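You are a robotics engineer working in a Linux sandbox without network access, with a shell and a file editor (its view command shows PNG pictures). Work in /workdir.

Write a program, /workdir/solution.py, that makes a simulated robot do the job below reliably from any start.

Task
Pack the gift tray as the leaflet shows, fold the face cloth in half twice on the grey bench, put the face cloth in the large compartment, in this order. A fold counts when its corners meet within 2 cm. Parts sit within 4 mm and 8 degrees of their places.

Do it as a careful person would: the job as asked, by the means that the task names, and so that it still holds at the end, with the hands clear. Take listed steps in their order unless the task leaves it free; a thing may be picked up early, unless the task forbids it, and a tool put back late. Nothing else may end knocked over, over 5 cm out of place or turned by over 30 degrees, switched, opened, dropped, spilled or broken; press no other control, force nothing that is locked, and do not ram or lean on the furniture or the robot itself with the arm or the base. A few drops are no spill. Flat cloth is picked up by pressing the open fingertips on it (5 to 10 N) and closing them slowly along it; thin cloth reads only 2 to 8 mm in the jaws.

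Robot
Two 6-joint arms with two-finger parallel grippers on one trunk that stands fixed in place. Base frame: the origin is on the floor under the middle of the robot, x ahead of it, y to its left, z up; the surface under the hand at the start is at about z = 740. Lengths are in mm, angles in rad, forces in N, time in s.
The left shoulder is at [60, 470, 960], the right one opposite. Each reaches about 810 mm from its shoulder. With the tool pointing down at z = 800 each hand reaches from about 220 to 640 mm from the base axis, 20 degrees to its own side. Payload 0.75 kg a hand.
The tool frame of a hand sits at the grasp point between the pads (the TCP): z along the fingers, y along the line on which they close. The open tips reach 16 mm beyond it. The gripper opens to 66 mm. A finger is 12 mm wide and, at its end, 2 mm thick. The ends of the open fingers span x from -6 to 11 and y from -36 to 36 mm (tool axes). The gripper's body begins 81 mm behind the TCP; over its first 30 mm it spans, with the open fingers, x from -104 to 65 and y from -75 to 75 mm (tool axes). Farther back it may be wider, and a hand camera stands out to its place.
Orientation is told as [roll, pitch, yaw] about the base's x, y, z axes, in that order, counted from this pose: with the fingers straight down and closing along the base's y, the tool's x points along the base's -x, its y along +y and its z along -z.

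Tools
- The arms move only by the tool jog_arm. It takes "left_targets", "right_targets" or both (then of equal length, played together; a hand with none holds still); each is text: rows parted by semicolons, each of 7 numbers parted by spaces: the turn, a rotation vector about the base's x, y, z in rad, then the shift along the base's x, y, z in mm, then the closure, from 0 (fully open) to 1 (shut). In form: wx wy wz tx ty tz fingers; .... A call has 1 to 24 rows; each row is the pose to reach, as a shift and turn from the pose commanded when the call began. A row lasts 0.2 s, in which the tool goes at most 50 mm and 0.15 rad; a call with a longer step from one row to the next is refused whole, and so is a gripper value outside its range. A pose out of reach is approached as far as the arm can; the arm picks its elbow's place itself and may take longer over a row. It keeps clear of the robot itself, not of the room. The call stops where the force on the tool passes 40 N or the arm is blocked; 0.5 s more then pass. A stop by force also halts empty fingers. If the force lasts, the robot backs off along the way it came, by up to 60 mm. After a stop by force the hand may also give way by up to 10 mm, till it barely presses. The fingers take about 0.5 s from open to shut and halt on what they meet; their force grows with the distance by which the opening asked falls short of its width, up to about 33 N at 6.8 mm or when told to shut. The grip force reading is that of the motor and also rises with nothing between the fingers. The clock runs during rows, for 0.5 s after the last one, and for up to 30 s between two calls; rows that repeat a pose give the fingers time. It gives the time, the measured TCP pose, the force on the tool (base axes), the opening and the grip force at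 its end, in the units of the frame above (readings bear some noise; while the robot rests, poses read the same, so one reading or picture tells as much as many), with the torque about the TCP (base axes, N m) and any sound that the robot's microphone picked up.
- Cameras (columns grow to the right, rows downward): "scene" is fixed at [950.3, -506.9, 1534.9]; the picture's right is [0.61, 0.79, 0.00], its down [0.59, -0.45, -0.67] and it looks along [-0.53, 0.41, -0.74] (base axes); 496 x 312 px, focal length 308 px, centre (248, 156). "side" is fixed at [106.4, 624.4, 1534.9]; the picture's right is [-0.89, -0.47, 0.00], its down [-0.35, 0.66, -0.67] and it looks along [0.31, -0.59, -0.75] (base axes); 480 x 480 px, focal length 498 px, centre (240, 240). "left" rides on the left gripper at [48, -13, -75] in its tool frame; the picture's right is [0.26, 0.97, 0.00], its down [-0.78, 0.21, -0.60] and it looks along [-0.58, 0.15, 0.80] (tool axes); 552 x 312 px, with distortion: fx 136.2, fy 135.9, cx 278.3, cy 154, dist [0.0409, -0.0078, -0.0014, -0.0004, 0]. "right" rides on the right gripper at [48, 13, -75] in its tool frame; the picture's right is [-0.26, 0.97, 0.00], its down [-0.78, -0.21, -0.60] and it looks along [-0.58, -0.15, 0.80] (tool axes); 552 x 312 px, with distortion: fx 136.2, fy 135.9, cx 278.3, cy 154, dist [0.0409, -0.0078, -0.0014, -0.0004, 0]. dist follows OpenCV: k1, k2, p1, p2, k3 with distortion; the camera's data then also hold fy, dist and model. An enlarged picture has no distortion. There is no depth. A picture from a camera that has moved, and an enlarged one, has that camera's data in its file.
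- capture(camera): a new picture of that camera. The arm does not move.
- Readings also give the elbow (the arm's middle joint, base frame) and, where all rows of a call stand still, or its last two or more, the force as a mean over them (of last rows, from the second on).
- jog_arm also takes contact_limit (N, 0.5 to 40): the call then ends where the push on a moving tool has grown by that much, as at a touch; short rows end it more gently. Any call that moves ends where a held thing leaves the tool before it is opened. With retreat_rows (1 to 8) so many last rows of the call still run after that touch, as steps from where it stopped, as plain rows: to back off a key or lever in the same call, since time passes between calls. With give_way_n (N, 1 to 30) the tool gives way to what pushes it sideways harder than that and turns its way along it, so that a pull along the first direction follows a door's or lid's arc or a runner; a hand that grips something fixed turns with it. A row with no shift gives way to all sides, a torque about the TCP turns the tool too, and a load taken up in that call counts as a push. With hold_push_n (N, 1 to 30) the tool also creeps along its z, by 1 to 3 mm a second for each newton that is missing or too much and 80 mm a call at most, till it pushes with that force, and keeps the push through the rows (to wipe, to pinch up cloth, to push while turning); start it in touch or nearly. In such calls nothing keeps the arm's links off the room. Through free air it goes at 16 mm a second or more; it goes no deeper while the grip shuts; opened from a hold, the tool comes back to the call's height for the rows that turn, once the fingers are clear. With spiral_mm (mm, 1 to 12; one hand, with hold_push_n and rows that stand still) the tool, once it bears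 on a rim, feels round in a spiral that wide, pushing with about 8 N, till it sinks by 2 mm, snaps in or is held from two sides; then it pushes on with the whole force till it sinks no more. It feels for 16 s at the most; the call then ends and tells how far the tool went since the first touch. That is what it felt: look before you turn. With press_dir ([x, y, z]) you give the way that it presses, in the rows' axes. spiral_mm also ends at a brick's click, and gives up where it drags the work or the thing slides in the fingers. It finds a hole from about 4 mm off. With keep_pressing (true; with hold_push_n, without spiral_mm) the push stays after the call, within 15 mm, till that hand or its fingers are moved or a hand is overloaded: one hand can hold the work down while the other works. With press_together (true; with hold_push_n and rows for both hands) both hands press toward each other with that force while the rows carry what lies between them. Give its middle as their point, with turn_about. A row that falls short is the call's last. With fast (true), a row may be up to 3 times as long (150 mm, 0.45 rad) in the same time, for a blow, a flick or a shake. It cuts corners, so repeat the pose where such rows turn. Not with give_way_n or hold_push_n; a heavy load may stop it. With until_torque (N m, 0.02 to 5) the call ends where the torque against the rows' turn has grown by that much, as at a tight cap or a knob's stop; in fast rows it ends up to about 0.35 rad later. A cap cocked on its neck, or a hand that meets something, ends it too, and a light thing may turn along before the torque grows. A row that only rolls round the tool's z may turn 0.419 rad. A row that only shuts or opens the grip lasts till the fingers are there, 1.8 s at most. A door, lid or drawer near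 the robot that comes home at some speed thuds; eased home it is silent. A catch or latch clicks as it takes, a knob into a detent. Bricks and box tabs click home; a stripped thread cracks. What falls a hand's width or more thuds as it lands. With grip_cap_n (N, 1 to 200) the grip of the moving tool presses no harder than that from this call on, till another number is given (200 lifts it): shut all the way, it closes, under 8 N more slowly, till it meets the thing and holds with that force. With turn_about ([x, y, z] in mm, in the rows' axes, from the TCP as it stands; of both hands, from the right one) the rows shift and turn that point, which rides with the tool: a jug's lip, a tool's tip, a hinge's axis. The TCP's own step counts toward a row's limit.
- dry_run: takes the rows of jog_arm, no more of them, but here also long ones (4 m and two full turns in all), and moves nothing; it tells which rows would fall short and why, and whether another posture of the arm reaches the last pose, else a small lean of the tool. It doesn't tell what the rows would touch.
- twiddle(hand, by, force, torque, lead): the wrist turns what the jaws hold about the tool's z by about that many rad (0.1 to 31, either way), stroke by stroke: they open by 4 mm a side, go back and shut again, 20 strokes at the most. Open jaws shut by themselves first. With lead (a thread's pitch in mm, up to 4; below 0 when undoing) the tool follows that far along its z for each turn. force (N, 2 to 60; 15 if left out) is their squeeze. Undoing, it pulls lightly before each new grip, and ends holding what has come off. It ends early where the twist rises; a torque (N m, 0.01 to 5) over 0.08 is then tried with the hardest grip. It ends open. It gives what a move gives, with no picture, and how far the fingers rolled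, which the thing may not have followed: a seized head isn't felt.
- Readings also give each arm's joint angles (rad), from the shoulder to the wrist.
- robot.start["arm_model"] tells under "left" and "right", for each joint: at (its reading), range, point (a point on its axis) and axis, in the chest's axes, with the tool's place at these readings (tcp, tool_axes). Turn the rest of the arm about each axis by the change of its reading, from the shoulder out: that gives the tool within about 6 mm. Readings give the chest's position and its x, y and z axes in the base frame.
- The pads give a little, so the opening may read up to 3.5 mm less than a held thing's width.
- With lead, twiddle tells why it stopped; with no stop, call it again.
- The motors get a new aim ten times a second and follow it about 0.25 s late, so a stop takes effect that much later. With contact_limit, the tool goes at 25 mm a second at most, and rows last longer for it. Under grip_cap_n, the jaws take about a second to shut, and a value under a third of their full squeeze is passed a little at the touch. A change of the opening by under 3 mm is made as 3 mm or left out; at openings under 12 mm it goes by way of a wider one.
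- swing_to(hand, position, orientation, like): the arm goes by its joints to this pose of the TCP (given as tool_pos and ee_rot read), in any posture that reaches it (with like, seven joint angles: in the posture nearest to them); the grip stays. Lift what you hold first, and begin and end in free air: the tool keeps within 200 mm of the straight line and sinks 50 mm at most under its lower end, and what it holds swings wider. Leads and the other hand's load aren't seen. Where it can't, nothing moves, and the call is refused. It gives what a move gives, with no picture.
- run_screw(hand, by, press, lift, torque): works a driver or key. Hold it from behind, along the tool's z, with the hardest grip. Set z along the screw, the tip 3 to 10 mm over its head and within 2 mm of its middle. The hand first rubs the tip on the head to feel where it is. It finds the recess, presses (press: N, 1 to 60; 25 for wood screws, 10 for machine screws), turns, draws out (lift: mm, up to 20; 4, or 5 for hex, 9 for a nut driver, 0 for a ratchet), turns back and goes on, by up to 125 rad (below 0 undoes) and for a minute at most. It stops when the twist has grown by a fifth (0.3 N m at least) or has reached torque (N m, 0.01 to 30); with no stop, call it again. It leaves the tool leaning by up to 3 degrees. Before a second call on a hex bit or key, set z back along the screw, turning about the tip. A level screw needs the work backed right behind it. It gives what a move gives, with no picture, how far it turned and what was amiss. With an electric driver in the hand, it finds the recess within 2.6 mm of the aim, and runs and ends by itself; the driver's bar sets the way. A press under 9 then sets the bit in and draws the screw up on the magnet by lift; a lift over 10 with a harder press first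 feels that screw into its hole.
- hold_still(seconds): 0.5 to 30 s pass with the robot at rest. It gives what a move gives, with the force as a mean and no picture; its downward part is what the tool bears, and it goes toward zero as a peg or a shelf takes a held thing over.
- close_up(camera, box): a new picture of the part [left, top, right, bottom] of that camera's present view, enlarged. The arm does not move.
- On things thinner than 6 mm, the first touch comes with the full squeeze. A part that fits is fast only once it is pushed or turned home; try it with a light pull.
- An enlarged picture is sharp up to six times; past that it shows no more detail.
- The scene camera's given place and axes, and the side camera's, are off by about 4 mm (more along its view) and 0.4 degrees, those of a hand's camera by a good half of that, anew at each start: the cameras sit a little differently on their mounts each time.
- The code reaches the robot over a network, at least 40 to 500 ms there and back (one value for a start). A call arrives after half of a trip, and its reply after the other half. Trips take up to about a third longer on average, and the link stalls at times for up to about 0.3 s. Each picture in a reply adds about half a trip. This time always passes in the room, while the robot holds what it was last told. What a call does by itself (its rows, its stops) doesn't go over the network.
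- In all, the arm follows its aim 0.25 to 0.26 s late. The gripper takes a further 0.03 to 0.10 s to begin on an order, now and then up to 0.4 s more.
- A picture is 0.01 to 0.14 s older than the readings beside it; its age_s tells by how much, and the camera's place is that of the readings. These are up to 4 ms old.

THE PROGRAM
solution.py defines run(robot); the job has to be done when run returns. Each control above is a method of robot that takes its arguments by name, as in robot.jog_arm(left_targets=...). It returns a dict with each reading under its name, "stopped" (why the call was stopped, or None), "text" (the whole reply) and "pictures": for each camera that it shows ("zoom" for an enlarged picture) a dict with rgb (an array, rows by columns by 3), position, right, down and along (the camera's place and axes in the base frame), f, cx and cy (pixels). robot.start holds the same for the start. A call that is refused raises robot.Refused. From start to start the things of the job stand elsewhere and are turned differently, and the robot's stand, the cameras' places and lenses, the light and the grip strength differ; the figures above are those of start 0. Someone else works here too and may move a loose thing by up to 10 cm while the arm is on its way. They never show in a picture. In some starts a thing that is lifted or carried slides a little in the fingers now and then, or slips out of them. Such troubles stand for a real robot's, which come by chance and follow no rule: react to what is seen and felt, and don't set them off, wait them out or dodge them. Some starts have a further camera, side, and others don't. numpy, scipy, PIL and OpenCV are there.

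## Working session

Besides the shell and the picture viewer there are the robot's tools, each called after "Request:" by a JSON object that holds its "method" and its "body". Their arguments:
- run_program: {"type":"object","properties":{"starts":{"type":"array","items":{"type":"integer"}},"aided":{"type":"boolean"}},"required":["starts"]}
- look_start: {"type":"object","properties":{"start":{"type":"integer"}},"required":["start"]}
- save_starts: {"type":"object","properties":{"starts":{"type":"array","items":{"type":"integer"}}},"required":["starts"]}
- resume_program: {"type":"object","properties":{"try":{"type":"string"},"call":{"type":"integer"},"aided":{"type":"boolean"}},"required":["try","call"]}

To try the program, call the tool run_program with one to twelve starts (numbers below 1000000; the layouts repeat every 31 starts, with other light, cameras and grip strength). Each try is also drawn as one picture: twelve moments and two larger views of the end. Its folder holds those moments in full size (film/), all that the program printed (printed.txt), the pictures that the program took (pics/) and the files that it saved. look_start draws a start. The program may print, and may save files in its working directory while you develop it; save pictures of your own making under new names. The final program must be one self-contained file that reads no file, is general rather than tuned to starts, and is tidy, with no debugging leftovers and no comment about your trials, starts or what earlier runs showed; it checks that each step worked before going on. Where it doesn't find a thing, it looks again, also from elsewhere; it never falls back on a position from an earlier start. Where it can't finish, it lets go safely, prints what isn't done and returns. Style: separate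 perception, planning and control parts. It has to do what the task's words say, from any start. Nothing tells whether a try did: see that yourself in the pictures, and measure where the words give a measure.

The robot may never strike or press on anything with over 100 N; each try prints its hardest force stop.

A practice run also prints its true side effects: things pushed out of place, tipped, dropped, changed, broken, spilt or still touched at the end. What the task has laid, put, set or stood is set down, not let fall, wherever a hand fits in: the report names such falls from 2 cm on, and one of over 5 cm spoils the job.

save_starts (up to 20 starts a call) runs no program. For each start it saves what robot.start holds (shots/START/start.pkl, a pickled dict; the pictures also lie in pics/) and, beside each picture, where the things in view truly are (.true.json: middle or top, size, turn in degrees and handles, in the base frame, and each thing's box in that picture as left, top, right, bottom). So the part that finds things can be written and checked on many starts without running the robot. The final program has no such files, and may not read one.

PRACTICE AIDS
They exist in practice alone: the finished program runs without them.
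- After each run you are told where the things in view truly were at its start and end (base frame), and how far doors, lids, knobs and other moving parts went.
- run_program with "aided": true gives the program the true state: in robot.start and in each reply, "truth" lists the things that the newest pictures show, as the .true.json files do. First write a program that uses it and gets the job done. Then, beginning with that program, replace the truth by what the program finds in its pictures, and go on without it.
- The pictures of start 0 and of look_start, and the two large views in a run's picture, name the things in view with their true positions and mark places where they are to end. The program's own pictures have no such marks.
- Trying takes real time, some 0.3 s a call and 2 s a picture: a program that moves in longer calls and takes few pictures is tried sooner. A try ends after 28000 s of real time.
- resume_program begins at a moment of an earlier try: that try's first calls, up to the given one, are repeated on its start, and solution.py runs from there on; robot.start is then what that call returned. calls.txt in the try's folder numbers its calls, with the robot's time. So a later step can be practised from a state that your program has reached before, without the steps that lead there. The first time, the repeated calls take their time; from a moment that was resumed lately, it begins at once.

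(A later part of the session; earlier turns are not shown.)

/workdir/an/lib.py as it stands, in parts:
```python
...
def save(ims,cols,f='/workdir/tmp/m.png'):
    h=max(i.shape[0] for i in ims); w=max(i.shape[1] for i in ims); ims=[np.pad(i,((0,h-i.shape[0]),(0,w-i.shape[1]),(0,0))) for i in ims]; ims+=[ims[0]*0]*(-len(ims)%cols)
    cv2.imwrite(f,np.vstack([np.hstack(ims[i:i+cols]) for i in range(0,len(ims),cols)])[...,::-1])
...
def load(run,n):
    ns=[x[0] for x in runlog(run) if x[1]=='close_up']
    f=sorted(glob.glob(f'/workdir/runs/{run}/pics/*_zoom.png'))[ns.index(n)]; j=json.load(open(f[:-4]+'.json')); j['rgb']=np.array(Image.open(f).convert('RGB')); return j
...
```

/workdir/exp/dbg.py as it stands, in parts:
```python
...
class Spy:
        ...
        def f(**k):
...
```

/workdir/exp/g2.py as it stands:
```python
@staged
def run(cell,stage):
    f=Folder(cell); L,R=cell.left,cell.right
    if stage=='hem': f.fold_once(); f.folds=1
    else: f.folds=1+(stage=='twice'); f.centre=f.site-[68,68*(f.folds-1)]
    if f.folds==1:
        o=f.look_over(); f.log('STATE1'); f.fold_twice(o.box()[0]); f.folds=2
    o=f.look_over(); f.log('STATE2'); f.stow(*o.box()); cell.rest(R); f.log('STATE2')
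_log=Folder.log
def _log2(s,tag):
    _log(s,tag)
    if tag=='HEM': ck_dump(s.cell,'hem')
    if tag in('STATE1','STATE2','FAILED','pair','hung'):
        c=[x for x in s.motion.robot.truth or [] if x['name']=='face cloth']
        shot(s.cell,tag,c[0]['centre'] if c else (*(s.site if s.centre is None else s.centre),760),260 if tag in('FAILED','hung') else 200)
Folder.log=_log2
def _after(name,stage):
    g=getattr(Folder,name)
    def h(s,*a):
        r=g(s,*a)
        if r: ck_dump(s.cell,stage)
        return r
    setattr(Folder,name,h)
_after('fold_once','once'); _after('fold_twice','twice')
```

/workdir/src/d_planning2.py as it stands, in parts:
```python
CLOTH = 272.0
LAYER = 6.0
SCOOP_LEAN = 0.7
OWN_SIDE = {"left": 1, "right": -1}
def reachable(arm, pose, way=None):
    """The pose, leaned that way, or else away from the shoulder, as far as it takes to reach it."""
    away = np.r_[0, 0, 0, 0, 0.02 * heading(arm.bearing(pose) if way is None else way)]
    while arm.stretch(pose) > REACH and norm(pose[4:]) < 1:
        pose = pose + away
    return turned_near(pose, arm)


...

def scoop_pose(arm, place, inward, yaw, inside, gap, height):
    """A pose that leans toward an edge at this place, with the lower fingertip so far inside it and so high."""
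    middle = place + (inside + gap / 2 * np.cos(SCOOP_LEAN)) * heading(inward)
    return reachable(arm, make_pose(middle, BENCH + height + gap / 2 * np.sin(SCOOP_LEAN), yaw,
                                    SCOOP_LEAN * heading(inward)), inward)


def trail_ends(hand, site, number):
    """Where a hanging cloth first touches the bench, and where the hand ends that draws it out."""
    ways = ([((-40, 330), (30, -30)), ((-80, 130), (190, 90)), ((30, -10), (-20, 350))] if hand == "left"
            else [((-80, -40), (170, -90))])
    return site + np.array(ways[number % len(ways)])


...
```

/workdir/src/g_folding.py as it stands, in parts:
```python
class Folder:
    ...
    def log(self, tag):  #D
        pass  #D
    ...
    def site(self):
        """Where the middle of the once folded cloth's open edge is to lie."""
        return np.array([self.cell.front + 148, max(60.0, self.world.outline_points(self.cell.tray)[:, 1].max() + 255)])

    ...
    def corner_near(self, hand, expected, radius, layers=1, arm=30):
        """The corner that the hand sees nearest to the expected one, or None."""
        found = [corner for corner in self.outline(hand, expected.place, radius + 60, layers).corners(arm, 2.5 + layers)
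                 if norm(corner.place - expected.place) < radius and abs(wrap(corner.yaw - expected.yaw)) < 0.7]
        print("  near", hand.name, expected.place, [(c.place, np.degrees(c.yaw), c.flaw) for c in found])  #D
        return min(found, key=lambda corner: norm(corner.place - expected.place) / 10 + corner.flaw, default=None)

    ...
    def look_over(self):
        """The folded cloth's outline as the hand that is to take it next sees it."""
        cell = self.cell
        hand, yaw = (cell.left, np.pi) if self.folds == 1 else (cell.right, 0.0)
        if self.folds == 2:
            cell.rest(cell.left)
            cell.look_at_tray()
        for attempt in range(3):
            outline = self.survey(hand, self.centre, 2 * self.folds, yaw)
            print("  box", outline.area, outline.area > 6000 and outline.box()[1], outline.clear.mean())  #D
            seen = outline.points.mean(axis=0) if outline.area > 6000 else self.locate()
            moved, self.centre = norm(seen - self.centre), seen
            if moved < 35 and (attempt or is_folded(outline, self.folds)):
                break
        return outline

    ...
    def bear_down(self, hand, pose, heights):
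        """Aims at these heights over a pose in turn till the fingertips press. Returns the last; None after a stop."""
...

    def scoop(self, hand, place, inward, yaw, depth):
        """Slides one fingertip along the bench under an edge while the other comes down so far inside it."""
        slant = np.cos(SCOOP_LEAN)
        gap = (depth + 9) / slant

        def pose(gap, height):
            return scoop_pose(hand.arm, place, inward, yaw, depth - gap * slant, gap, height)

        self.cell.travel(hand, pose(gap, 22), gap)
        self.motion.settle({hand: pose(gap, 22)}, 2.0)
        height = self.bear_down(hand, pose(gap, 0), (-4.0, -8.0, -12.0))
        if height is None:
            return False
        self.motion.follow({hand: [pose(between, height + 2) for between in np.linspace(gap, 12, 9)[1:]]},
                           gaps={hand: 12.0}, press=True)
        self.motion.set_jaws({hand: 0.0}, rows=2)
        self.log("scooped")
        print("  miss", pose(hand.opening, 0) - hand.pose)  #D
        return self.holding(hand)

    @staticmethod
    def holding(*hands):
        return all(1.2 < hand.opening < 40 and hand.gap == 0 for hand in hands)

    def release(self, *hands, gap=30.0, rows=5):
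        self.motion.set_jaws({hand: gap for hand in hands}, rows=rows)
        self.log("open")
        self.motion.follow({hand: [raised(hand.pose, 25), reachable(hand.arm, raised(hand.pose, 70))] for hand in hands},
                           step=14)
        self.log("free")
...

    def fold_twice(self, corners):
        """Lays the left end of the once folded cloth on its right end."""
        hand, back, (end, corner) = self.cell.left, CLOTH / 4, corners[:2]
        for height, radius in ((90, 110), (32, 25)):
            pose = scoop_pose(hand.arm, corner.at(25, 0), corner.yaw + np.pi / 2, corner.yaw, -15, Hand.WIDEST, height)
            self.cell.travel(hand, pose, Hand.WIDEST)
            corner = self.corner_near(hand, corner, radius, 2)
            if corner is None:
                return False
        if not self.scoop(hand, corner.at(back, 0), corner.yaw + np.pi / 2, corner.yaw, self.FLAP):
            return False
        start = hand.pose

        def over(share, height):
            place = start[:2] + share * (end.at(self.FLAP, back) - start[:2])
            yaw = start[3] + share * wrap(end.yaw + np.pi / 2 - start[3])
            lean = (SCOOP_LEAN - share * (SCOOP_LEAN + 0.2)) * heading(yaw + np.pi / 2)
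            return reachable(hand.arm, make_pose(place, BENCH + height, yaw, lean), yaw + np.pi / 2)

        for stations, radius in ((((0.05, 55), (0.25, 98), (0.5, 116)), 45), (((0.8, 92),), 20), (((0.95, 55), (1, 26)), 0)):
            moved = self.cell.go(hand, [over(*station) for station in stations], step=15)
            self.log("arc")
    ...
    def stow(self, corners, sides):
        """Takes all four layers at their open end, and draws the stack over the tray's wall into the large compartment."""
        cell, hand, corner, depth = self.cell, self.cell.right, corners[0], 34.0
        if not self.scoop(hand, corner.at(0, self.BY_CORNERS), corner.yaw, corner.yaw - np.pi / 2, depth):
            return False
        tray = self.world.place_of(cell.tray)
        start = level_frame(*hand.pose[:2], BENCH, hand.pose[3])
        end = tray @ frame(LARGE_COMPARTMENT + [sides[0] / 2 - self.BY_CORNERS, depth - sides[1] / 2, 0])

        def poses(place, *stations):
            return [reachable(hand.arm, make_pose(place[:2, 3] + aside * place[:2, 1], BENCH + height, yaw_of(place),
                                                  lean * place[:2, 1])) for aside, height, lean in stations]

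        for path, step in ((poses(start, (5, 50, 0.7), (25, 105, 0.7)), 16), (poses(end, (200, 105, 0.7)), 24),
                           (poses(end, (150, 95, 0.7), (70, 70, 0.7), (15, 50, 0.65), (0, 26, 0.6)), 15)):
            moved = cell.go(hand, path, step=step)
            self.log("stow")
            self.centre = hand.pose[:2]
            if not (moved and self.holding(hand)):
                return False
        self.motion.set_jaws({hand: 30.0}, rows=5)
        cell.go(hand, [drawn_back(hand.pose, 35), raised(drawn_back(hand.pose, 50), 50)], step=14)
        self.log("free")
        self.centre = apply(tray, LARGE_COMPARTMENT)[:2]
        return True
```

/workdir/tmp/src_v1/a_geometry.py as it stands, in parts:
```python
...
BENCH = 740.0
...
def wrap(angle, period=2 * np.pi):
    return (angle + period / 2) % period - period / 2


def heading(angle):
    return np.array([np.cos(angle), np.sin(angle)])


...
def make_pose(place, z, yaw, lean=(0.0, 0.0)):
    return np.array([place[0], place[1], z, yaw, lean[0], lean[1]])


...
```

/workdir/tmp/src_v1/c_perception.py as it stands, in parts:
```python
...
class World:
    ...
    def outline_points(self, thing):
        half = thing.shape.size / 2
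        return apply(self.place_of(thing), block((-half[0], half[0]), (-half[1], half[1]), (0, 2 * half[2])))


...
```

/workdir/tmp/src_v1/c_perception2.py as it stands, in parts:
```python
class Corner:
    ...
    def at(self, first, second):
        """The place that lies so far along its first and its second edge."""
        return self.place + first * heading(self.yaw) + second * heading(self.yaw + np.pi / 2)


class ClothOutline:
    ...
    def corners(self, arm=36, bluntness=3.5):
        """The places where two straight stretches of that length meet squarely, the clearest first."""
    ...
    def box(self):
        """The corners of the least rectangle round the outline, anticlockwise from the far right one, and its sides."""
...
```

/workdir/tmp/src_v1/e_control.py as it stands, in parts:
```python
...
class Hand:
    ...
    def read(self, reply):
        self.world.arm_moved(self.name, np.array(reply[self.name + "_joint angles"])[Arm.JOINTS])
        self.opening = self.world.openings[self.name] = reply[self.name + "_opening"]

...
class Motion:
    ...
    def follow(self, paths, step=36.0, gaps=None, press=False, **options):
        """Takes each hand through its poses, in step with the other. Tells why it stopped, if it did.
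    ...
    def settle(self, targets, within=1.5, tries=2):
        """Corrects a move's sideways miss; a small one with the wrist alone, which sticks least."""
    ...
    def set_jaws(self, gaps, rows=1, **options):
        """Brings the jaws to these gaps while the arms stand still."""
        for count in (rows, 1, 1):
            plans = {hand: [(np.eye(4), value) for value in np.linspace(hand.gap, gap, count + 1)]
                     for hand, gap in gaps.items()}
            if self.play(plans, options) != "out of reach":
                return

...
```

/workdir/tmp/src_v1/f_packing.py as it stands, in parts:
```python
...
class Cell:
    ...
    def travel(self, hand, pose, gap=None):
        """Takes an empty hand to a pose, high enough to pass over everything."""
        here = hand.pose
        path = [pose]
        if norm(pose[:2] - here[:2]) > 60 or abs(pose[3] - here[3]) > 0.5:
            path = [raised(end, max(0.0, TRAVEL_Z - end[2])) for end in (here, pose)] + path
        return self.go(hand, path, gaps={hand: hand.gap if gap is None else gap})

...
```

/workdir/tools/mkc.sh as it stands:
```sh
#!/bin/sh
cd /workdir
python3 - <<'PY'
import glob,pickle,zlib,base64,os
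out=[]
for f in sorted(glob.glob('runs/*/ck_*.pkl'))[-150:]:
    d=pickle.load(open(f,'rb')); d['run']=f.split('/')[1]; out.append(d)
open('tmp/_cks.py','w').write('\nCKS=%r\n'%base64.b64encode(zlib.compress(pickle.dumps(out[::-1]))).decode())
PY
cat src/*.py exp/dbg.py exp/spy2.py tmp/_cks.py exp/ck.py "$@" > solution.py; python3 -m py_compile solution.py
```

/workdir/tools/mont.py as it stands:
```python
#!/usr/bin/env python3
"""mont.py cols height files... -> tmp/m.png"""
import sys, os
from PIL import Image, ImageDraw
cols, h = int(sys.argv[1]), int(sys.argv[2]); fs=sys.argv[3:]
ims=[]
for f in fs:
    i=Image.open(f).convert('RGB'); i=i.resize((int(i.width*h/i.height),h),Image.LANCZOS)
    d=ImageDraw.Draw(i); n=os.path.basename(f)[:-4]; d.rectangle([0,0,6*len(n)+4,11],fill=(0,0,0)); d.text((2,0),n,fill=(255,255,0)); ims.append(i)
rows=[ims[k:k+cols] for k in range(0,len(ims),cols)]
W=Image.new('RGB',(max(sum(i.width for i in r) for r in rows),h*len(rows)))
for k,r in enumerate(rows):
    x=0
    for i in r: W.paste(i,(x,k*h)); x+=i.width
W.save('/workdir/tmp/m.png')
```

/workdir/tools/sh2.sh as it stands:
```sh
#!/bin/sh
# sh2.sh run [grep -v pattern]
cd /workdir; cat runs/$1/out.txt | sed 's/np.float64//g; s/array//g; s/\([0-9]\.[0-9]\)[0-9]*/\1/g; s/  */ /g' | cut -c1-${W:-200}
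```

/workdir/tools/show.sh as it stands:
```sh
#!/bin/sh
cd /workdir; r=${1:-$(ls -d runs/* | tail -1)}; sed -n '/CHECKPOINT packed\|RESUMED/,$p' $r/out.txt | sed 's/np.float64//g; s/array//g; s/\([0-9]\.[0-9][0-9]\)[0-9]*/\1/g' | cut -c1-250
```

```bash
cd /workdir; tools/show.sh; r=$(ls -d runs/* | tail -1); python3 tools/mont.py 3 460 $r/z*.png
```

```text
RESUMED 020_start14 hem 475.7 475.7
HEM      n0 t476 [[422, 142, 746], [378, 59, 744], [462, -47, 760], [482, 143, 760]] 0.31 799.0 | l [480.4 141.8 739.8] o3.2 Fz7 | r [442.2 -37.5 761.7] o4.1 Fz-4
CHECKPOINT hem own call 1 t 476.8
spread   n2 t479 [[424, 143, 747], [378, 59, 744], [499, -28, 875], [479, 164, 888]] 0.34 888.0 | l [479.8 160.5 867.9] o2.9 Fz-3 | r [478.  -17.2 872.4] o3.9 Fz-1
spread   n3 t481 [[527, 201, 801], [482, -61, 805], [541, -50, 1049], [517, 181, 1069]] 0.2 1069.0 | l [ 520.7  177.4 1048.5] o2.9 Fz-5 | r [ 520.8  -36.7 1044.2] o4.1 Fz2
spread   n5 t488 [[462, 197, 744], [447, -78, 744], [425, -49, 836], [399, 181, 849]] 0.5 849.0 | l [401.7 178.2 829.4] o2.9 Fz1 | r [405.5 -39.3 830.4] o3.9 Fz2
  near right [463.24 -65.91] [(([448.11, -70.91]), (87.36), (0.31))]
  near left [463.24 206.09] [(([462.96, 199.09]), (-182.12), (0.38))]
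spread   n8 t490 [[462, 197, 744], [447, -78, 744], [438, -59, 785], [433, 173, 803]] 0.51 803.0 | l [432.6 170.1 783.7] o2.9 Fz1 | r [418.8 -47.8 782.6] o3.9 Fz1
  near right [448.11 -70.91] [(([447.29, -70.84]), (87.13), (0.48))]
  near left [462.96 199.09] [(([462.06, 198.09]), (179.86), (0.04))]
spread   n11 t491 [[462, 196, 744], [447, -78, 744], [452, -59, 757], [447, 173, 774]] 0.5 774.0 | l [444.3 170.1 754.4] o2.9 Fz2 | r [432.5 -48.4 756.2] o3.9 Fz1
open     n12 t494 [[462, 197, 744], [446, -78, 744], [451, -70, 759], [447, 183, 775]] 0.51 775.0 | l [445.  169.2 755. ] o29.9 Fz2 | r [434.2 -48.2 756.5] o29.9 Fz2
free     n13 t495 [[462, 197, 744], [447, -78, 743], [451, -79, 753], [460, 193, 758]] 0.51 758.0 | l [446.4 171.7 820.8] o29.9 Fz-5 | r [434.4 -51.2 818. ] o29.9 Fz-4
CHECKPOINT once own call 14 t 496.5
  box 39010.0 [140.67 285.59] 1.0
STATE1   n18 t506 [[462, 197, 744], [447, -78, 743], [451, -79, 753], [460, 193, 758]] 0.51 758.0 | l [399.4  61.5 989.8] o65.8 Fz-5 | r [ 299.4 -288.6 1035.4] o29.9 Fz1
NOTE 20 left hand out of reach, approached as far as the arm can: row 6 (row 6: joint 6 at its end (1 is at the shoulder); short by 17.0 mm and 0.05 rad)
  near left [463.36 202.73] [(([461.24, 197.38]), (177.82), (0.11))]
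NOTE 23 left hand out of reach, approached as far as the arm can: row 2 (row 2: joint 6 at its end (1 is at the shoulder); short by 18.0 mm and 0.01 rad)
  near left [461.24 197.38] [(([461.67, 198.09]), (177.69), (0.17))]
NOTE 26 left hand out of reach, approached as far as the arm can: row 2 (row 2: joint 6 at its end (1 is at the shoulder); short by 10.0 mm and 0.01 rad)
NOTE 28 left hand out of reach, approached as far as the arm can: row 2 (row 2: joint 6 at its end (1 is at the shoulder); short by 31.0 mm and 0.03 rad)
NOTE 29 left hand out of reach, approached as far as the arm can: row 1 (row 1: joint 6 at its end (1 is at the shoulder); short by 8.0 mm and 0.0 rad)
   fit n33 right [' tray'] q=[0.75] surprise 0 err [4.3 4.7 0.1]
  box 38585.0 [142.8  280.88] 1.0
  box 38628.0 [142.69 280.82] 1.0
STATE2   n37 t529 [[462, 197, 744], [447, -78, 743], [451, -79, 753], [460, 193, 758]] 0.51 758.0 | r [341.5  14.  973.7] o66.0 Fz2
down     n40 t534 [[462, 197, 744], [447, -78, 743], [451, -79, 753], [460, 193, 758]] 0.51 758.0 | r [398.6 -61.7 761.2] o55.4 Fz20
STOP 41 stopped in row 8 (right hand): the held thing left the tool; the commanded pose is now the measured one
scooped  n42 t538 [[462, 197, 744], [443, -71, 743], [450, -77, 750], [460, 193, 758]] 0.5 758.0 | r [404.2 -45.9 747.7] o10.7 Fz1
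  miss [-4.46 -0.86 -4.27  0.   -0.   -0.01]
stow     n43 t541 [[461, 196, 744], [449, -45, 827], [451, -53, 842], [458, 193, 757]] 0.44 847.0 | r [402.9 -21.9 837.5] o10.5 Fz-5
stow     n44 t543 [[531, 11, 744], [584, -221, 837], [586, -231, 849], [530, 7, 757]] 0.43 858.0 | r [ 539.9 -203.6  851.1] o10.4 Fz2
stow     n45 t547 [[554, -110, 744], [607, -271, 747], [582, -424, 772], [585, -153, 768]] 0.47 782.0 | r [ 540.7 -397.   775.9] o10.0 Fz12
free     n47 t551 [[566, -130, 744], [613, -292, 747], [581, -433, 775], [594, -174, 766]] 0.48 779.0 | r [ 535.3 -432.3  852.7] o30.3 Fz-5
STATE2   n48 t554 [[566, -130, 744], [613, -292, 747], [581, -433, 775], [594, -174, 766]] 0.48 779.0
real 229 sim 554
```

View /workdir/tmp/m.png

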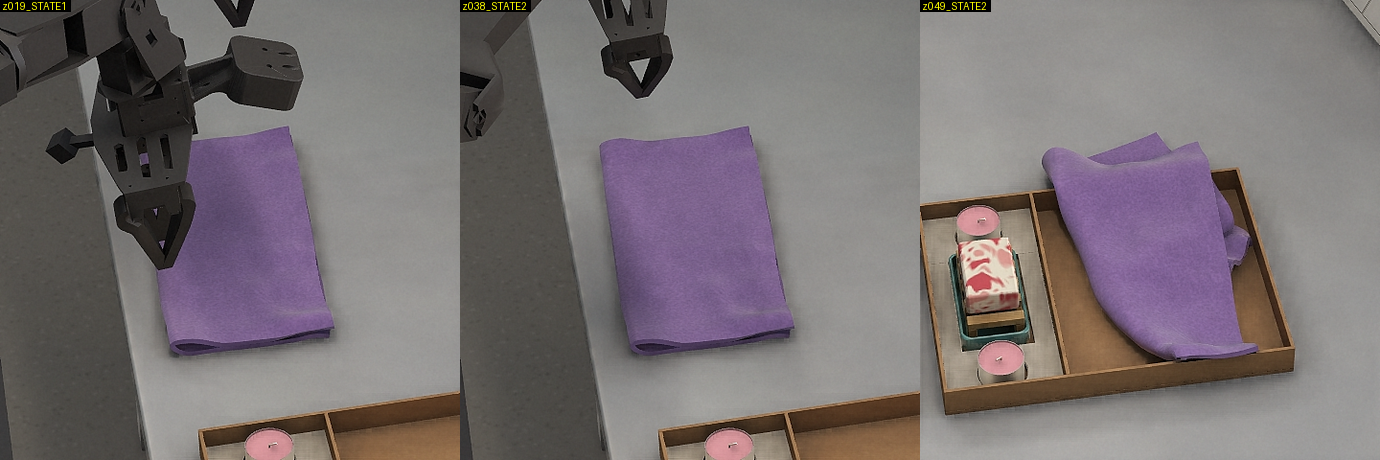

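```bash
cd /workdir; python3 - <<'EOF'
p='src/d_planning2.py'; s=open(p).read()
s=s.replace("SCOOP_LEAN = 0.7","SCOOP_LEAN = 0.9")
i=s.index("def scoop_pose("); j=s.index("def trail_ends(")
s=s[:i]+'''def scoop_pose(arm, place, inward, inside, height):
    """A pose that leans toward an edge at this place, its lower open fingertip so far inside it and so high."""
    middle = place + (inside + SCOOP_GAP / 2 * np.cos(SCOOP_LEAN)) * heading(inward)
    return reachable(arm, make_pose(middle, BENCH + height + SCOOP_GAP / 2 * np.sin(SCOOP_LEAN), wrap(inward + np.pi / 2, np.pi),
                                    SCOOP_LEAN * heading(inward)), inward)


'''+s[j:]
s=s.replace("SCOOP_LEAN = 0.9","SCOOP_LEAN, SCOOP_GAP = 0.9, 62.0")
open(p,'w').write(s)
p='src/g_folding.py'; s=open(p).read()
s=s.replace("max(60.0, self.world.outline_points(self.cell.tray)[:, 1].max() + 255)","max(90.0, self.world.outline_points(self.cell.tray)[:, 1].max() + 285)")
i=s.index("    def scoop("); j=s.index("    @staticmethod\n    def holding")
s=s[:i]+'''    def scoop(self, hand, place, inward, depth):
        """Slides one fingertip along the bench so far under an edge, and shuts the jaws."""
        def pose(inside, height):
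            return scoop_pose(hand.arm, place, inward, inside, height)

        self.cell.travel(hand, pose(-12, 22), SCOOP_GAP)
        self.motion.settle({hand: pose(-12, 22)}, 2.0)
        height = self.bear_down(hand, pose(-12, 0), (-2.0, -6.0, -10.0))
        if height is None or self.motion.follow({hand: [pose(depth, height + 2)]}, step=5, press=True):
            return False
        self.log("under")
        print("  miss", pose(depth, 0) - hand.pose)  #D
        self.motion.follow({hand: [pose(depth + 10, -2)]}, step=2, gaps={hand: 14.0})
        self.motion.set_jaws({hand: 0.0}, rows=2)
        self.log("scooped")
        return self.holding(hand)

'''+s[j:]
i=s.index("    def fold_twice("); j=s.index("        start = hand.pose\n\n        def over")
s=s[:i]+'''    def fold_twice(self, corners):
        """Lays the left end of the once folded cloth on its right end."""
        hand, back, (end, corner) = self.cell.left, CLOTH / 4, corners[:2]
        self.cell.travel(hand, scoop_pose(hand.arm, corner.at(-15, 0), corner.yaw + np.pi / 2, -15, 50), SCOOP_GAP)
        corner = self.corner_near(hand, corner, 60, 2)
        if corner is None or not self.scoop(hand, corner.at(back, 0), corner.yaw + np.pi / 2, 12):
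            return False
'''+s[j:]
s=s.replace('''            yaw = start[3] + share * wrap(end.yaw + np.pi / 2 - start[3])
            lean = (SCOOP_LEAN - share * (SCOOP_LEAN + 0.2)) * heading(yaw + np.pi / 2)
            return reachable(hand.arm, make_pose(place, BENCH + height, yaw, lean), yaw + np.pi / 2)
''','''            yaw = start[3] + share * wrap(end.yaw - np.pi / 2 - start[3])
            lean = (SCOOP_LEAN - share * (SCOOP_LEAN + 0.2)) * heading(yaw - np.pi / 2)
            return reachable(hand.arm, make_pose(place, BENCH + height, yaw, lean), yaw - np.pi / 2)
''')
s=s.replace("self.scoop(hand, corner.at(0, self.BY_CORNERS), corner.yaw, corner.yaw - np.pi / 2, depth)","self.scoop(hand, corner.at(0, self.BY_CORNERS), corner.yaw, 18)")
s=s.replace("hand, yaw = (cell.left, np.pi) if self.folds == 1 else (cell.right, 0.0)","hand, yaw = (cell.left, 0.0) if self.folds == 1 else (cell.right, 0.0)")
s=s.replace("(5, 50, 0.7), (25, 105, 0.7)","(5, 55, 0.8), (25, 105, 0.7)")
open(p,'w').write(s)
p='exp/g2.py'; s=open(p).read()
s=s.replace("f.log('STATE1'); f.fold_twice(o.box()[0]); f.folds=2","f.log('STATE1'); assert f.fold_twice(o.box()[0]); f.folds=2")
s=s.replace("if tag in('STATE1',","if tag in('under','scooped'):\n        h=min(s.hands,key=lambda h:h.pose[2]); v=s.motion.robot.close_up(camera=h.name,box=[150,60,420,260])['pictures']['zoom']; Image.fromarray(v['rgb']).save('z%03d_%s.png'%(s.motion.robot.n,tag))\n    if tag in('STATE1',")
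open(p,'w').write(s)
EOF
tools/mkc.sh exp/g2.py
```

```text
(no output)
```

Request:
{"method": "resume_program", "body": {"try": "020_start14", "call": 379, "aided": true}}

```text
start 14: the program ran to its end; ended at 521 s after 27 calls; force stops 1, the hardest at 40 N; side effects: face cloth is still touched; picture: runs/039_start14/film.png
truly, at the start (base frame, mm): soap dish middle [422.0, 76.0, 749.0], turned -70.0 degrees; slatted rack middle [348.0, 407.0, 751.0], turned -141.0 degrees; guest soap middle [583.0, 315.0, 751.0], turned 39.0 degrees; tea light middle [414.0, 229.0, 752.0], turned -108.0 degrees; tea light middle [451.0, 541.0, 752.0], turned 50.0 degrees; face cloth middle [582.0, 5.0, 763.0], its own corners [[588.0, 81.0, 746.0], [537.0, -3.0, 743.0], [613.0, -132.0, 743.0], [651.0, 85.0, 744.0]], 31% lying open; grey bench top [682.0, -2.0, 740.0], turned -90.0 degrees; large compartment top [527.0, -302.0, 744.0], turned -90.0 degrees; gift tray middle [477.0, -302.0, 754.0], turned -90.0 degrees
truly, at the end (base frame, mm): soap dish middle [372.0, -302.0, 753.0], turned -90.0 degrees; slatted rack middle [374.0, -301.0, 759.0], turned 90.0 degrees; guest soap middle [373.0, -302.0, 782.0], turned -90.0 degrees; tea light middle [373.0, -382.0, 756.0], turned -140.0 degrees; tea light middle [374.0, -221.0, 756.0], turned -9.0 degrees; face cloth middle [390.0, 89.0, 746.0], its own corners [[462.0, 225.0, 744.0], [448.0, -50.0, 743.0], [451.0, -51.0, 752.0], [461.0, 222.0, 757.0]], 51% lying open; grey bench top [682.0, -2.0, 740.0], turned -90.0 degrees; large compartment top [517.0, -301.0, 744.0], turned -90.0 degrees; gift tray middle [467.0, -301.0, 754.0], turned -90.0 degrees
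```

```bash
cd /workdir; tools/show.sh | tail -n +14; r=$(ls -d runs/* | tail -1); python3 tools/mont.py 3 340 $r/z*.png
```

```text
free     n13 t495 [[462, 225, 744], [447, -50, 743], [451, -51, 752], [461, 222, 757]] 0.51 758.0 | l [446.1 198.5 821.5] o29.9 Fz-5 | r [434.1 -23.5 816.1] o29.8 Fz-4
CHECKPOINT once own call 14 t 496.1
  box 39347.0 [142.28 285.92] 0.97
STATE1   n19 t510 [[462, 225, 744], [447, -50, 743], [451, -51, 752], [461, 222, 757]] 0.51 758.0 | l [371.   90.1 991.2] o63.8 Fz-5 | r [ 299.8 -289.2 1036.9] o29.8 Fz0
  near left [464.2  232.56] [(([460.96, 227.47]), (177.99), (0.49))]
down     n25 t518 [[462, 225, 744], [447, -50, 743], [451, -51, 752], [461, 222, 757]] 0.51 758.0 | l [396.  224.2 764.9] o62.7 Fz11 | r [ 299.4 -289.5 1037.1] o29.8 Fz-0
down     n26 t519 [[462, 225, 744], [447, -50, 743], [451, -51, 752], [461, 222, 757]] 0.51 758.0 | l [396.7 224.1 764.7] o62.2 Fz19 | r [ 299.4 -289.5 1037.1] o29.8 Fz-0
STOP 27 stopped in row 6 (left hand): the force on the tool passed its limit at 40 N (the readings are from after the stop); the commanded pose is now the measured one
Traceback (most recent call last):
  File "solution.py", line 1961, in run
    try: f(cell,stage)
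         ~^^^^^^^^^^^^
  File "solution.py", line 1972, in run
    o=f.look_over(); f.log('STATE1'); assert f.fold_twice(o.box()[0]); f.folds=2
                                             ~~~~~~~~~~~~^^^^^^^^^^^^
AssertionError
real 116 sim 521
```

View /workdir/tmp/m.png

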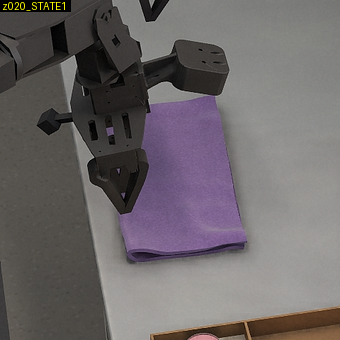

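```bash
cd /workdir; python3 - <<'EOF'
import pickle,numpy as np
for run,lo,hi in (('039',22,30),('036',2,10)):
  L=pickle.load(open('runs/%s_start14/log.pkl'%run,'rb'))
  for n,name,k,r in L[lo:hi]:
    if name=='jog_arm':
        print(n,r['left_tool_pos'],r['left_ee_rot'],r['left_wrist_force'],r['left_wrist_torque'],r['left_opening'],r['left_joint angles'])
        if n>=25 or run=='036' and n==7: print('    '+k['left_targets'].replace(';','\n    '))
EOF
```

```text
23 [404.0, 233.0, 804.1] [-0.927, -0.028, -0.03] [-5.4, 1.0, 3.2] [-0.17, 0.11, -0.16] 63.8 [0.22, 0.546, 0.0, 2.082, 1.382, 0.922, -0.96]
24 [402.0, 235.1, 800.0] [-0.907, -0.017, -0.033] [-5.6, 1.7, 3.2] [-0.21, 0.06, -0.07] 63.8 [0.222, 0.55, 0.0, 2.082, 1.361, 0.909, -0.942]
25 [406.1, 237.2, 781.1] [-0.923, -0.033, -0.019] [-9.4, 4.0, 10.8] [0.4, 0.14, 0.06] 62.7 [0.209, 0.614, 0.0, 2.073, 1.428, 0.908, -1.037]
    -0.0117 -0.0087 0.0140 3.5586 2.3462 -6.2954 0.0606
    -0.0179 -0.0126 0.0166 4.0702 2.5847 -13.4638 0.0606
    -0.0234 -0.0166 0.0194 4.6528 2.9003 -20.7318 0.0606
26 [406.9, 237.1, 780.8] [-0.927, -0.029, -0.012] [-9.8, 11.4, 19.4] [0.74, 0.41, 0.02] 62.2 [0.208, 0.616, 0.0, 2.073, 1.435, 0.909, -1.037]
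    -0.0001 0.0010 -0.0079 -2.2893 -2.7661 -4.2127 0.0606
27 [413.5, 221.6, 781.3] [-0.932, -0.033, 0.018] [-0.3, -1.1, 1.3] [0.18, -0.09, 0.11] 63.2 [0.248, 0.623, 0.0, 2.054, 1.491, 0.881, -1.023]
    -0.0031 0.0046 0.0167 3.3571 -2.6778 5.9992 0.0606
    -0.0027 0.0050 0.0142 2.5544 -7.0897 5.2886 0.0606
    -0.0023 0.0054 0.0118 1.7488 -11.5004 4.5786 0.0606
    -0.0019 0.0059 0.0093 0.9403 -15.9098 3.8692 0.0606
    -0.0016 0.0063 0.0069 0.1288 -20.3179 3.1605 0.0606
    -0.0012 0.0068 0.0044 -0.6855 -24.7245 2.4523 0.0606
3 [390.3, 44.6, 822.2] [-0.763, 0.042, -0.124] [-0.2, -0.5, 1.4] [0.0, -0.18, 0.18] 54.7 [0.686, 0.651, 0.0, 1.632, 1.077, 0.75, -0.208]
4 [391.7, 41.7, 781.3] [-0.829, -0.019, -0.103] [2.0, -1.9, 3.1] [-0.01, 0.15, -0.15] 54.7 [0.686, 0.74, 0.0, 1.677, 1.351, 0.674, -0.529]
5 [391.2, 42.4, 777.1] [-0.829, -0.014, -0.099] [-3.1, 2.1, 5.8] [0.2, 0.09, -0.06] 54.6 [0.684, 0.75, 0.0, 1.679, 1.363, 0.672, -0.539]
6 [392.7, 41.2, 777.2] [-0.836, -0.017, -0.094] [-11.7, 11.5, 12.6] [0.29, 0.21, -0.03] 54.1 [0.684, 0.752, 0.0, 1.677, 1.382, 0.67, -0.553]
7 [393.9, 17.4, 777.9] [-0.831, -0.021, -0.095] [-4.2, 11.9, 12.9] [0.35, 0.25, -0.15] 57.1 [0.724, 0.785, 0.0, 1.595, 1.332, 0.653, -0.461]
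    -0.0039 -0.0005 -0.0040 -3.4555 -9.4211 5.7903 0.1515
    -0.0015 0.0006 -0.0058 -4.4206 -14.0214 4.6858 0.1515
    0.0010 0.0017 -0.0077 -5.3865 -18.6173 3.5803 0.1515
    0.0035 0.0028 -0.0095 -6.3532 -23.2087 2.4740 0.1515
    0.0061 0.0039 -0.0114 -7.3205 -27.7955 1.3668 0.1515
8 [390.5, 5.4, 762.7] [-0.841, -0.023, -0.101] [-6.3, 7.5, 9.4] [-0.07, 0.09, -0.04] 14.5 [0.745, 0.838, 0.0, 1.56, 1.379, 0.642, -0.499]
9 [390.0, 4.7, 762.9] [-0.841, -0.023, -0.101] [-4.8, 6.5, 6.7] [-0.17, 0.14, -0.07] 12.1 [0.747, 0.838, 0.0, 1.557, 1.377, 0.641, -0.496]
```

```bash
cd /workdir; for r in 023_start14 029_start6 029_start23; do echo == $r; W=230 tools/sh2.sh $r | awk '/STATE1/{c++} c==1' | awk '{print} /STATE2/{exit}' | grep -v "fit n\|near"; done; ls runs | tail -30 | tr '\n' ' '
```

```text
== 023_start14
== 029_start6
STATE1 n534 t704 [[444, 183, 745], [450, -91, 743], [443, -104, 748], [453, 165, 755]] 0.5 764.0 | l [394.9 38.9 991.6] o65.7 Fz-5
down n542 t712 [[444, 182, 745], [450, -91, 743], [443, -104, 748], [453, 165, 755]] 0.5 764.0 | l [385.7 161.7 742.9] o40.3 Fz19
pinched n544 t716 [[436, 195, 749], [449, -80, 743], [442, -92, 749], [451, 177, 758]] 0.5 770.0 | l [388.7 156.9 744.8] o8.7 Fz15
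 miss [-3.2 6.5 -4.8 0. -0.0 0.0]
arc n545 t720 [[446, 41, 860], [449, -80, 743], [442, -92, 749], [455, 27, 853]] 0.3 883.0 | l [388. 43.8 856.8] o6.0 Fz0
arc n547 t722 [[445, -17, 826], [449, -80, 743], [442, -92, 749], [447, -46, 823]] 0.2 857.0 | l [385.6 -13.8 829.2] o4.8 Fz0
arc n549 t725 [[443, -73, 771], [449, -80, 743], [442, -92, 749], [449, -82, 765]] 0.2 801.0 SPREAD 19 | l [390.4 -52.7 767.9] o4.8 Fz3
open n551 t727 [[442, -74, 767], [449, -80, 743], [441, -92, 749], [447, -84, 760]] 0.2 797.0 SPREAD 18 | l [382.1 -52.8 762.7] o30.1 Fz2
free n552 t729 [[443, -74, 763], [449, -80, 743], [442, -92, 747], [450, -84, 755]] 0.2 781.0 SPREAD 18 | l [383.2 -54.7 823.3] o30.1 Fz-2
CHECKPOINT twice own call 553 t 730.5
 box 20390.0 [144.9 148.7] 1.0
STATE2 n559 t744 [[443, -74, 763], [449, -80, 743], [442, -92, 747], [450, -84, 755]] 0.2 781.0 SPREAD 18 | r [362.5 -41.7 984.2] o66.0 Fz-4
== 029_start23
STATE1 n367 t458 [[383, 163, 743], [325, -89, 743], [334, -114, 765], [386, 147, 755]] 0.5 769.0 | l [301.5 27.4 987.5] o66.0 Fz-5
down n377 t467 [[383, 163, 743], [325, -89, 743], [334, -114, 765], [386, 146, 757]] 0.5 769.0 | l [320. 155.7 744.7] o40.6 Fz20
pinched n379 t481 [[377, 170, 751], [331, -91, 743], [333, -108, 762], [390, 150, 764]] 0.4 770.0 | l [324.7 148.5 745.9] o7.4 Fz13
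 miss [-7.9 7.8 -5.8 -0.0 -0.0 0.0]
arc n380 t484 [[369, 18, 866], [340, -90, 743], [335, -103, 761], [371, 0, 870]] 0.2 879.0 | l [311.4 29.1 857.6] o4.8 Fz-1
arc n382 t486 [[350, -37, 839], [340, -90, 743], [335, -103, 761], [346, -58, 843]] 0.2 853.0 | l [291.9 -18.3 831.8] o4.8 Fz-0
arc n384 t489 [[336, -94, 777], [342, -91, 743], [337, -105, 759], [335, -106, 773]] 0.2 795.0 SPREAD 17 | l [287. -62.3 764.6] o4.8 Fz2
open n385 t492 [[336, -97, 771], [343, -91, 743], [337, -105, 758], [336, -110, 764]] 0.2 792.0 SPREAD 20 | l [287.2 -61.8 764.9] o29.8 Fz-0
free n386 t493 [[336, -98, 768], [343, -91, 743], [339, -106, 755], [340, -110, 760]] 0.2 784.0 SPREAD 19 | l [286.7 -60.6 824. ] o29.8 Fz-3
CHECKPOINT twice own call 387 t 494.4
 box 20226.0 [147.7 147.3] 0.8
STATE2 n393 t509 [[336, -98, 768], [343, -91, 743], [339, -106, 755], [340, -110, 760]] 0.2 784.0 SPREAD 19 | l [ 302.6 249.6 1034.9] o29.8 Fz0 | r [287.2 -23.7 983.9] o66.0 Fz-3
016_start15 017_start15 018_start1 018_start11 018_start14 018_start23 019_start14 020_start14 021_start14 022_start14 023_start14 024_start14 025_start14 026_start14 027_start14 028_start14 029_start1 029_start2 029_start23 029_start6 030_start14 031_start14 032_start14 033_start14 034_start14 035_start14 036_start14 037_start14 038_start14 039_start14 
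```

```bash
cd /workdir; python3 - <<'EOF'
p='src/g_folding.py'; s=open(p).read()
i=s.index("        self.cell.travel(hand, pose(-12, 22)"); j=s.index('        self.log("under")')
s=s[:i]+'''        self.cell.travel(hand, pose(-14, 22), SCOOP_GAP)
        self.motion.follow({hand: [pose(-14, 6)]}, step=8)
        self.motion.settle({hand: pose(-14, 6)}, 2.0)
        self.log("hover")
        level = hand.pose[2] - pose(0, 0)[2]
        if self.motion.follow({hand: [pose(depth, level)]}, step=3, hold_push_n=1.5, press_dir=[0, 0, -1]):
            return False
'''+s[j:]
s=s.replace("self.motion.follow({hand: [pose(depth + 10, -2)]}, step=2, gaps={hand: 14.0})","self.motion.follow({hand: [pose(depth + 10, hand.pose[2] - pose(0, 3)[2])]}, step=2, gaps={hand: 14.0})")
open(p,'w').write(s)
EOF
tools/mkc.sh exp/g2.py
```

```text
(no output)
```

Request:
{"method": "resume_program", "body": {"try": "020_start14", "call": 379, "aided": true}}

```text
start 14: the program ran to its end; ended at 578 s after 59 calls; force stops 0; side effects: none; picture: runs/040_start14/film.png
truly, at the start (base frame, mm): soap dish middle [422.0, 76.0, 749.0], turned -70.0 degrees; slatted rack middle [348.0, 407.0, 751.0], turned -141.0 degrees; guest soap middle [583.0, 315.0, 751.0], turned 39.0 degrees; tea light middle [414.0, 229.0, 752.0], turned -108.0 degrees; tea light middle [451.0, 541.0, 752.0], turned 50.0 degrees; face cloth middle [582.0, 5.0, 763.0], its own corners [[588.0, 81.0, 746.0], [537.0, -3.0, 743.0], [613.0, -132.0, 743.0], [651.0, 85.0, 744.0]], 31% lying open; grey bench top [682.0, -2.0, 740.0], turned -90.0 degrees; large compartment top [527.0, -302.0, 744.0], turned -90.0 degrees; gift tray middle [477.0, -302.0, 754.0], turned -90.0 degrees
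truly, at the end (base frame, mm): soap dish middle [372.0, -302.0, 753.0], turned -90.0 degrees; slatted rack middle [373.0, -301.0, 759.0], turned 90.0 degrees; guest soap middle [372.0, -302.0, 782.0], turned -90.0 degrees; tea light middle [372.0, -383.0, 756.0], turned -140.0 degrees; tea light middle [374.0, -221.0, 756.0], turned -9.0 degrees; face cloth middle [532.0, -299.0, 757.0], its own corners [[649.0, -241.0, 761.0], [568.0, -384.0, 747.0], [565.0, -406.0, 749.0], [551.0, -407.0, 769.0]], 35% lying open; grey bench top [682.0, -2.0, 740.0], turned -90.0 degrees; large compartment top [517.0, -302.0, 744.0], turned -90.0 degrees; gift tray middle [467.0, -302.0, 754.0], turned -90.0 degrees
```

```bash
cd /workdir; tools/show.sh | tail -n +14; r=$(ls -d runs/* | tail -1); python3 tools/mont.py 3 340 $r/z*.png
```

```text
free     n13 t495 [[462, 225, 744], [448, -50, 743], [451, -50, 752], [461, 222, 757]] 0.51 758.0 | l [446.1 200.  822. ] o29.9 Fz-4 | r [434.1 -23.5 817.3] o29.8 Fz-4
CHECKPOINT once own call 14 t 496.3
  box 39382.0 [141.98 286.01] 0.95
STATE1   n19 t510 [[462, 225, 744], [448, -50, 743], [451, -50, 752], [461, 222, 757]] 0.51 758.0 | l [369.3  89.8 991.3] o63.8 Fz-5 | r [ 299.3 -289.  1036.5] o29.8 Fz-0
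  near left [463.45 233.25] [(([460.13, 228.25]), (179.29), (0.39))]
hover    n24 t517 [[462, 225, 744], [448, -50, 743], [451, -50, 752], [461, 222, 757]] 0.51 758.0 | l [393.2 225.  768.8] o63.8 Fz4 | r [ 299.  -289.2 1036.8] o29.8 Fz2
under    n25 t520 [[458, 225, 744], [448, -50, 743], [451, -50, 752], [458, 221, 756]] 0.5 758.0 | l [390.9 197.8 765.3] o63.8 Fz4 | r [ 298.9 -289.9 1036.5] o29.8 Fz2
  miss [ 0.89 -0.01 -0.99 -0.    0.01 -0.  ]
scooped  n28 t523 [[457, 224, 744], [448, -50, 743], [451, -50, 752], [454, 218, 763]] 0.5 777.0 | l [392.2 186.5 762.8] o2.9 Fz3 | r [ 298.9 -289.9 1036.5] o29.8 Fz1
arc      n30 t527 [[477, 200, 765], [448, -50, 743], [451, -50, 752], [442, 120, 859]] 0.39 875.0 | l [385.1  83.6 853.2] o2.7 Fz1 | r [ 298.8 -290.  1037.1] o29.8 Fz1
  near left [454.2  -52.61] [(([455.46, -51.04]), (92.37), (1.81))]
arc      n32 t529 [[497, 91, 743], [448, -50, 743], [451, -50, 752], [451, -3, 840]] 0.35 854.0 | l [387.9  18.5 830.9] o2.7 Fz-1 | r [ 298.4 -290.3 1036.5] o29.8 Fz-0
  near left [455.46 -51.04] []
arc      n34 t532 [[502, 90, 743], [449, -51, 743], [452, -52, 751], [446, -54, 774]] 0.33 787.0 | l [383.5 -27.5 764.1] o2.7 Fz3 | r [ 298.4 -290.3 1036.5] o29.8 Fz0
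open     n35 t534 [[502, 90, 743], [448, -51, 743], [452, -52, 752], [442, -52, 778]] 0.34 783.0 | l [382.  -26.3 758.9] o29.6 Fz1 | r [ 298.4 -290.3 1036.5] o29.8 Fz-1
free     n36 t535 [[503, 89, 743], [449, -51, 743], [453, -52, 749], [444, -57, 754]] 0.35 781.0 | l [383.5 -26.9 824.6] o29.6 Fz-4 | r [ 298.3 -290.4 1037.1] o29.8 Fz1
CHECKPOINT twice own call 37 t 536.5
   fit n40 right [' tray'] q=[0.74] surprise 0 err [4.3 4.8 0.1]
  box 25350.0 [178.71 201.39] 0.97
  box 25384.0 [177.83 202.27] 1.0
STATE2   n44 t547 [[503, 89, 743], [449, -51, 743], [453, -52, 749], [444, -57, 754]] 0.35 781.0 | l [ 304.7  251.5 1034.4] o29.6 Fz1 | r [358.1   0.  983.3] o65.8 Fz-3
hover    n47 t551 [[503, 89, 743], [449, -51, 743], [453, -52, 749], [444, -57, 754]] 0.35 781.0 | l [ 304.6  251.6 1035. ] o29.6 Fz0 | r [428.9 -48.2 769.2] o62.7 Fz3
under    n48 t554 [[502, 89, 743], [449, -44, 743], [454, -49, 748], [445, -55, 757]] 0.35 780.0 | l [ 304.8  252.  1034.7] o29.6 Fz-0 | r [432.9 -17.6 768.2] o62.7 Fz4
  miss [-0.4   0.83 -3.87  0.   -0.    0.01]
scooped  n51 t562 [[500, 99, 743], [448, -16, 761], [451, -27, 760], [441, -40, 783]] 0.33 786.0 | l [ 304.4  252.4 1035.3] o29.6 Fz-1 | r [432.9  -4.9 764.5] o8.3 Fz3
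stow     n53 t564 [[504, 100, 743], [449, 6, 830], [453, -4, 832], [443, -13, 856]] 0.28 856.0 | l [ 304.3  252.5 1035.7] o29.6 Fz0 | r [432.2  16.5 831.4] o8.0 Fz-5
stow     n54 t567 [[632, -101, 743], [569, -175, 852], [574, -183, 853], [562, -195, 878]] 0.25 878.0 | l [ 304.3  252.5 1035.7] o29.6 Fz1 | r [ 554.5 -163.2  856.6] o7.8 Fz1
stow     n55 t570 [[650, -240, 761], [567, -383, 750], [572, -383, 765], [560, -393, 790]] 0.33 795.0 | l [ 304.3  252.5 1035.7] o29.6 Fz-0 | r [ 557.2 -363.4  767.7] o7.8 Fz3
free     n57 t574 [[649, -241, 761], [568, -384, 747], [565, -406, 749], [551, -407, 769]] 0.35 789.0 | l [ 304.6  253.1 1036.3] o29.6 Fz-0 | r [ 555.5 -391.1  852.2] o30.1 Fz-4
STATE2   n58 t577 [[649, -241, 761], [568, -384, 747], [565, -406, 749], [551, -407, 769]] 0.35 789.0 | l [ 304.6  253.1 1036.3] o29.6 Fz0
real 336 sim 577
```

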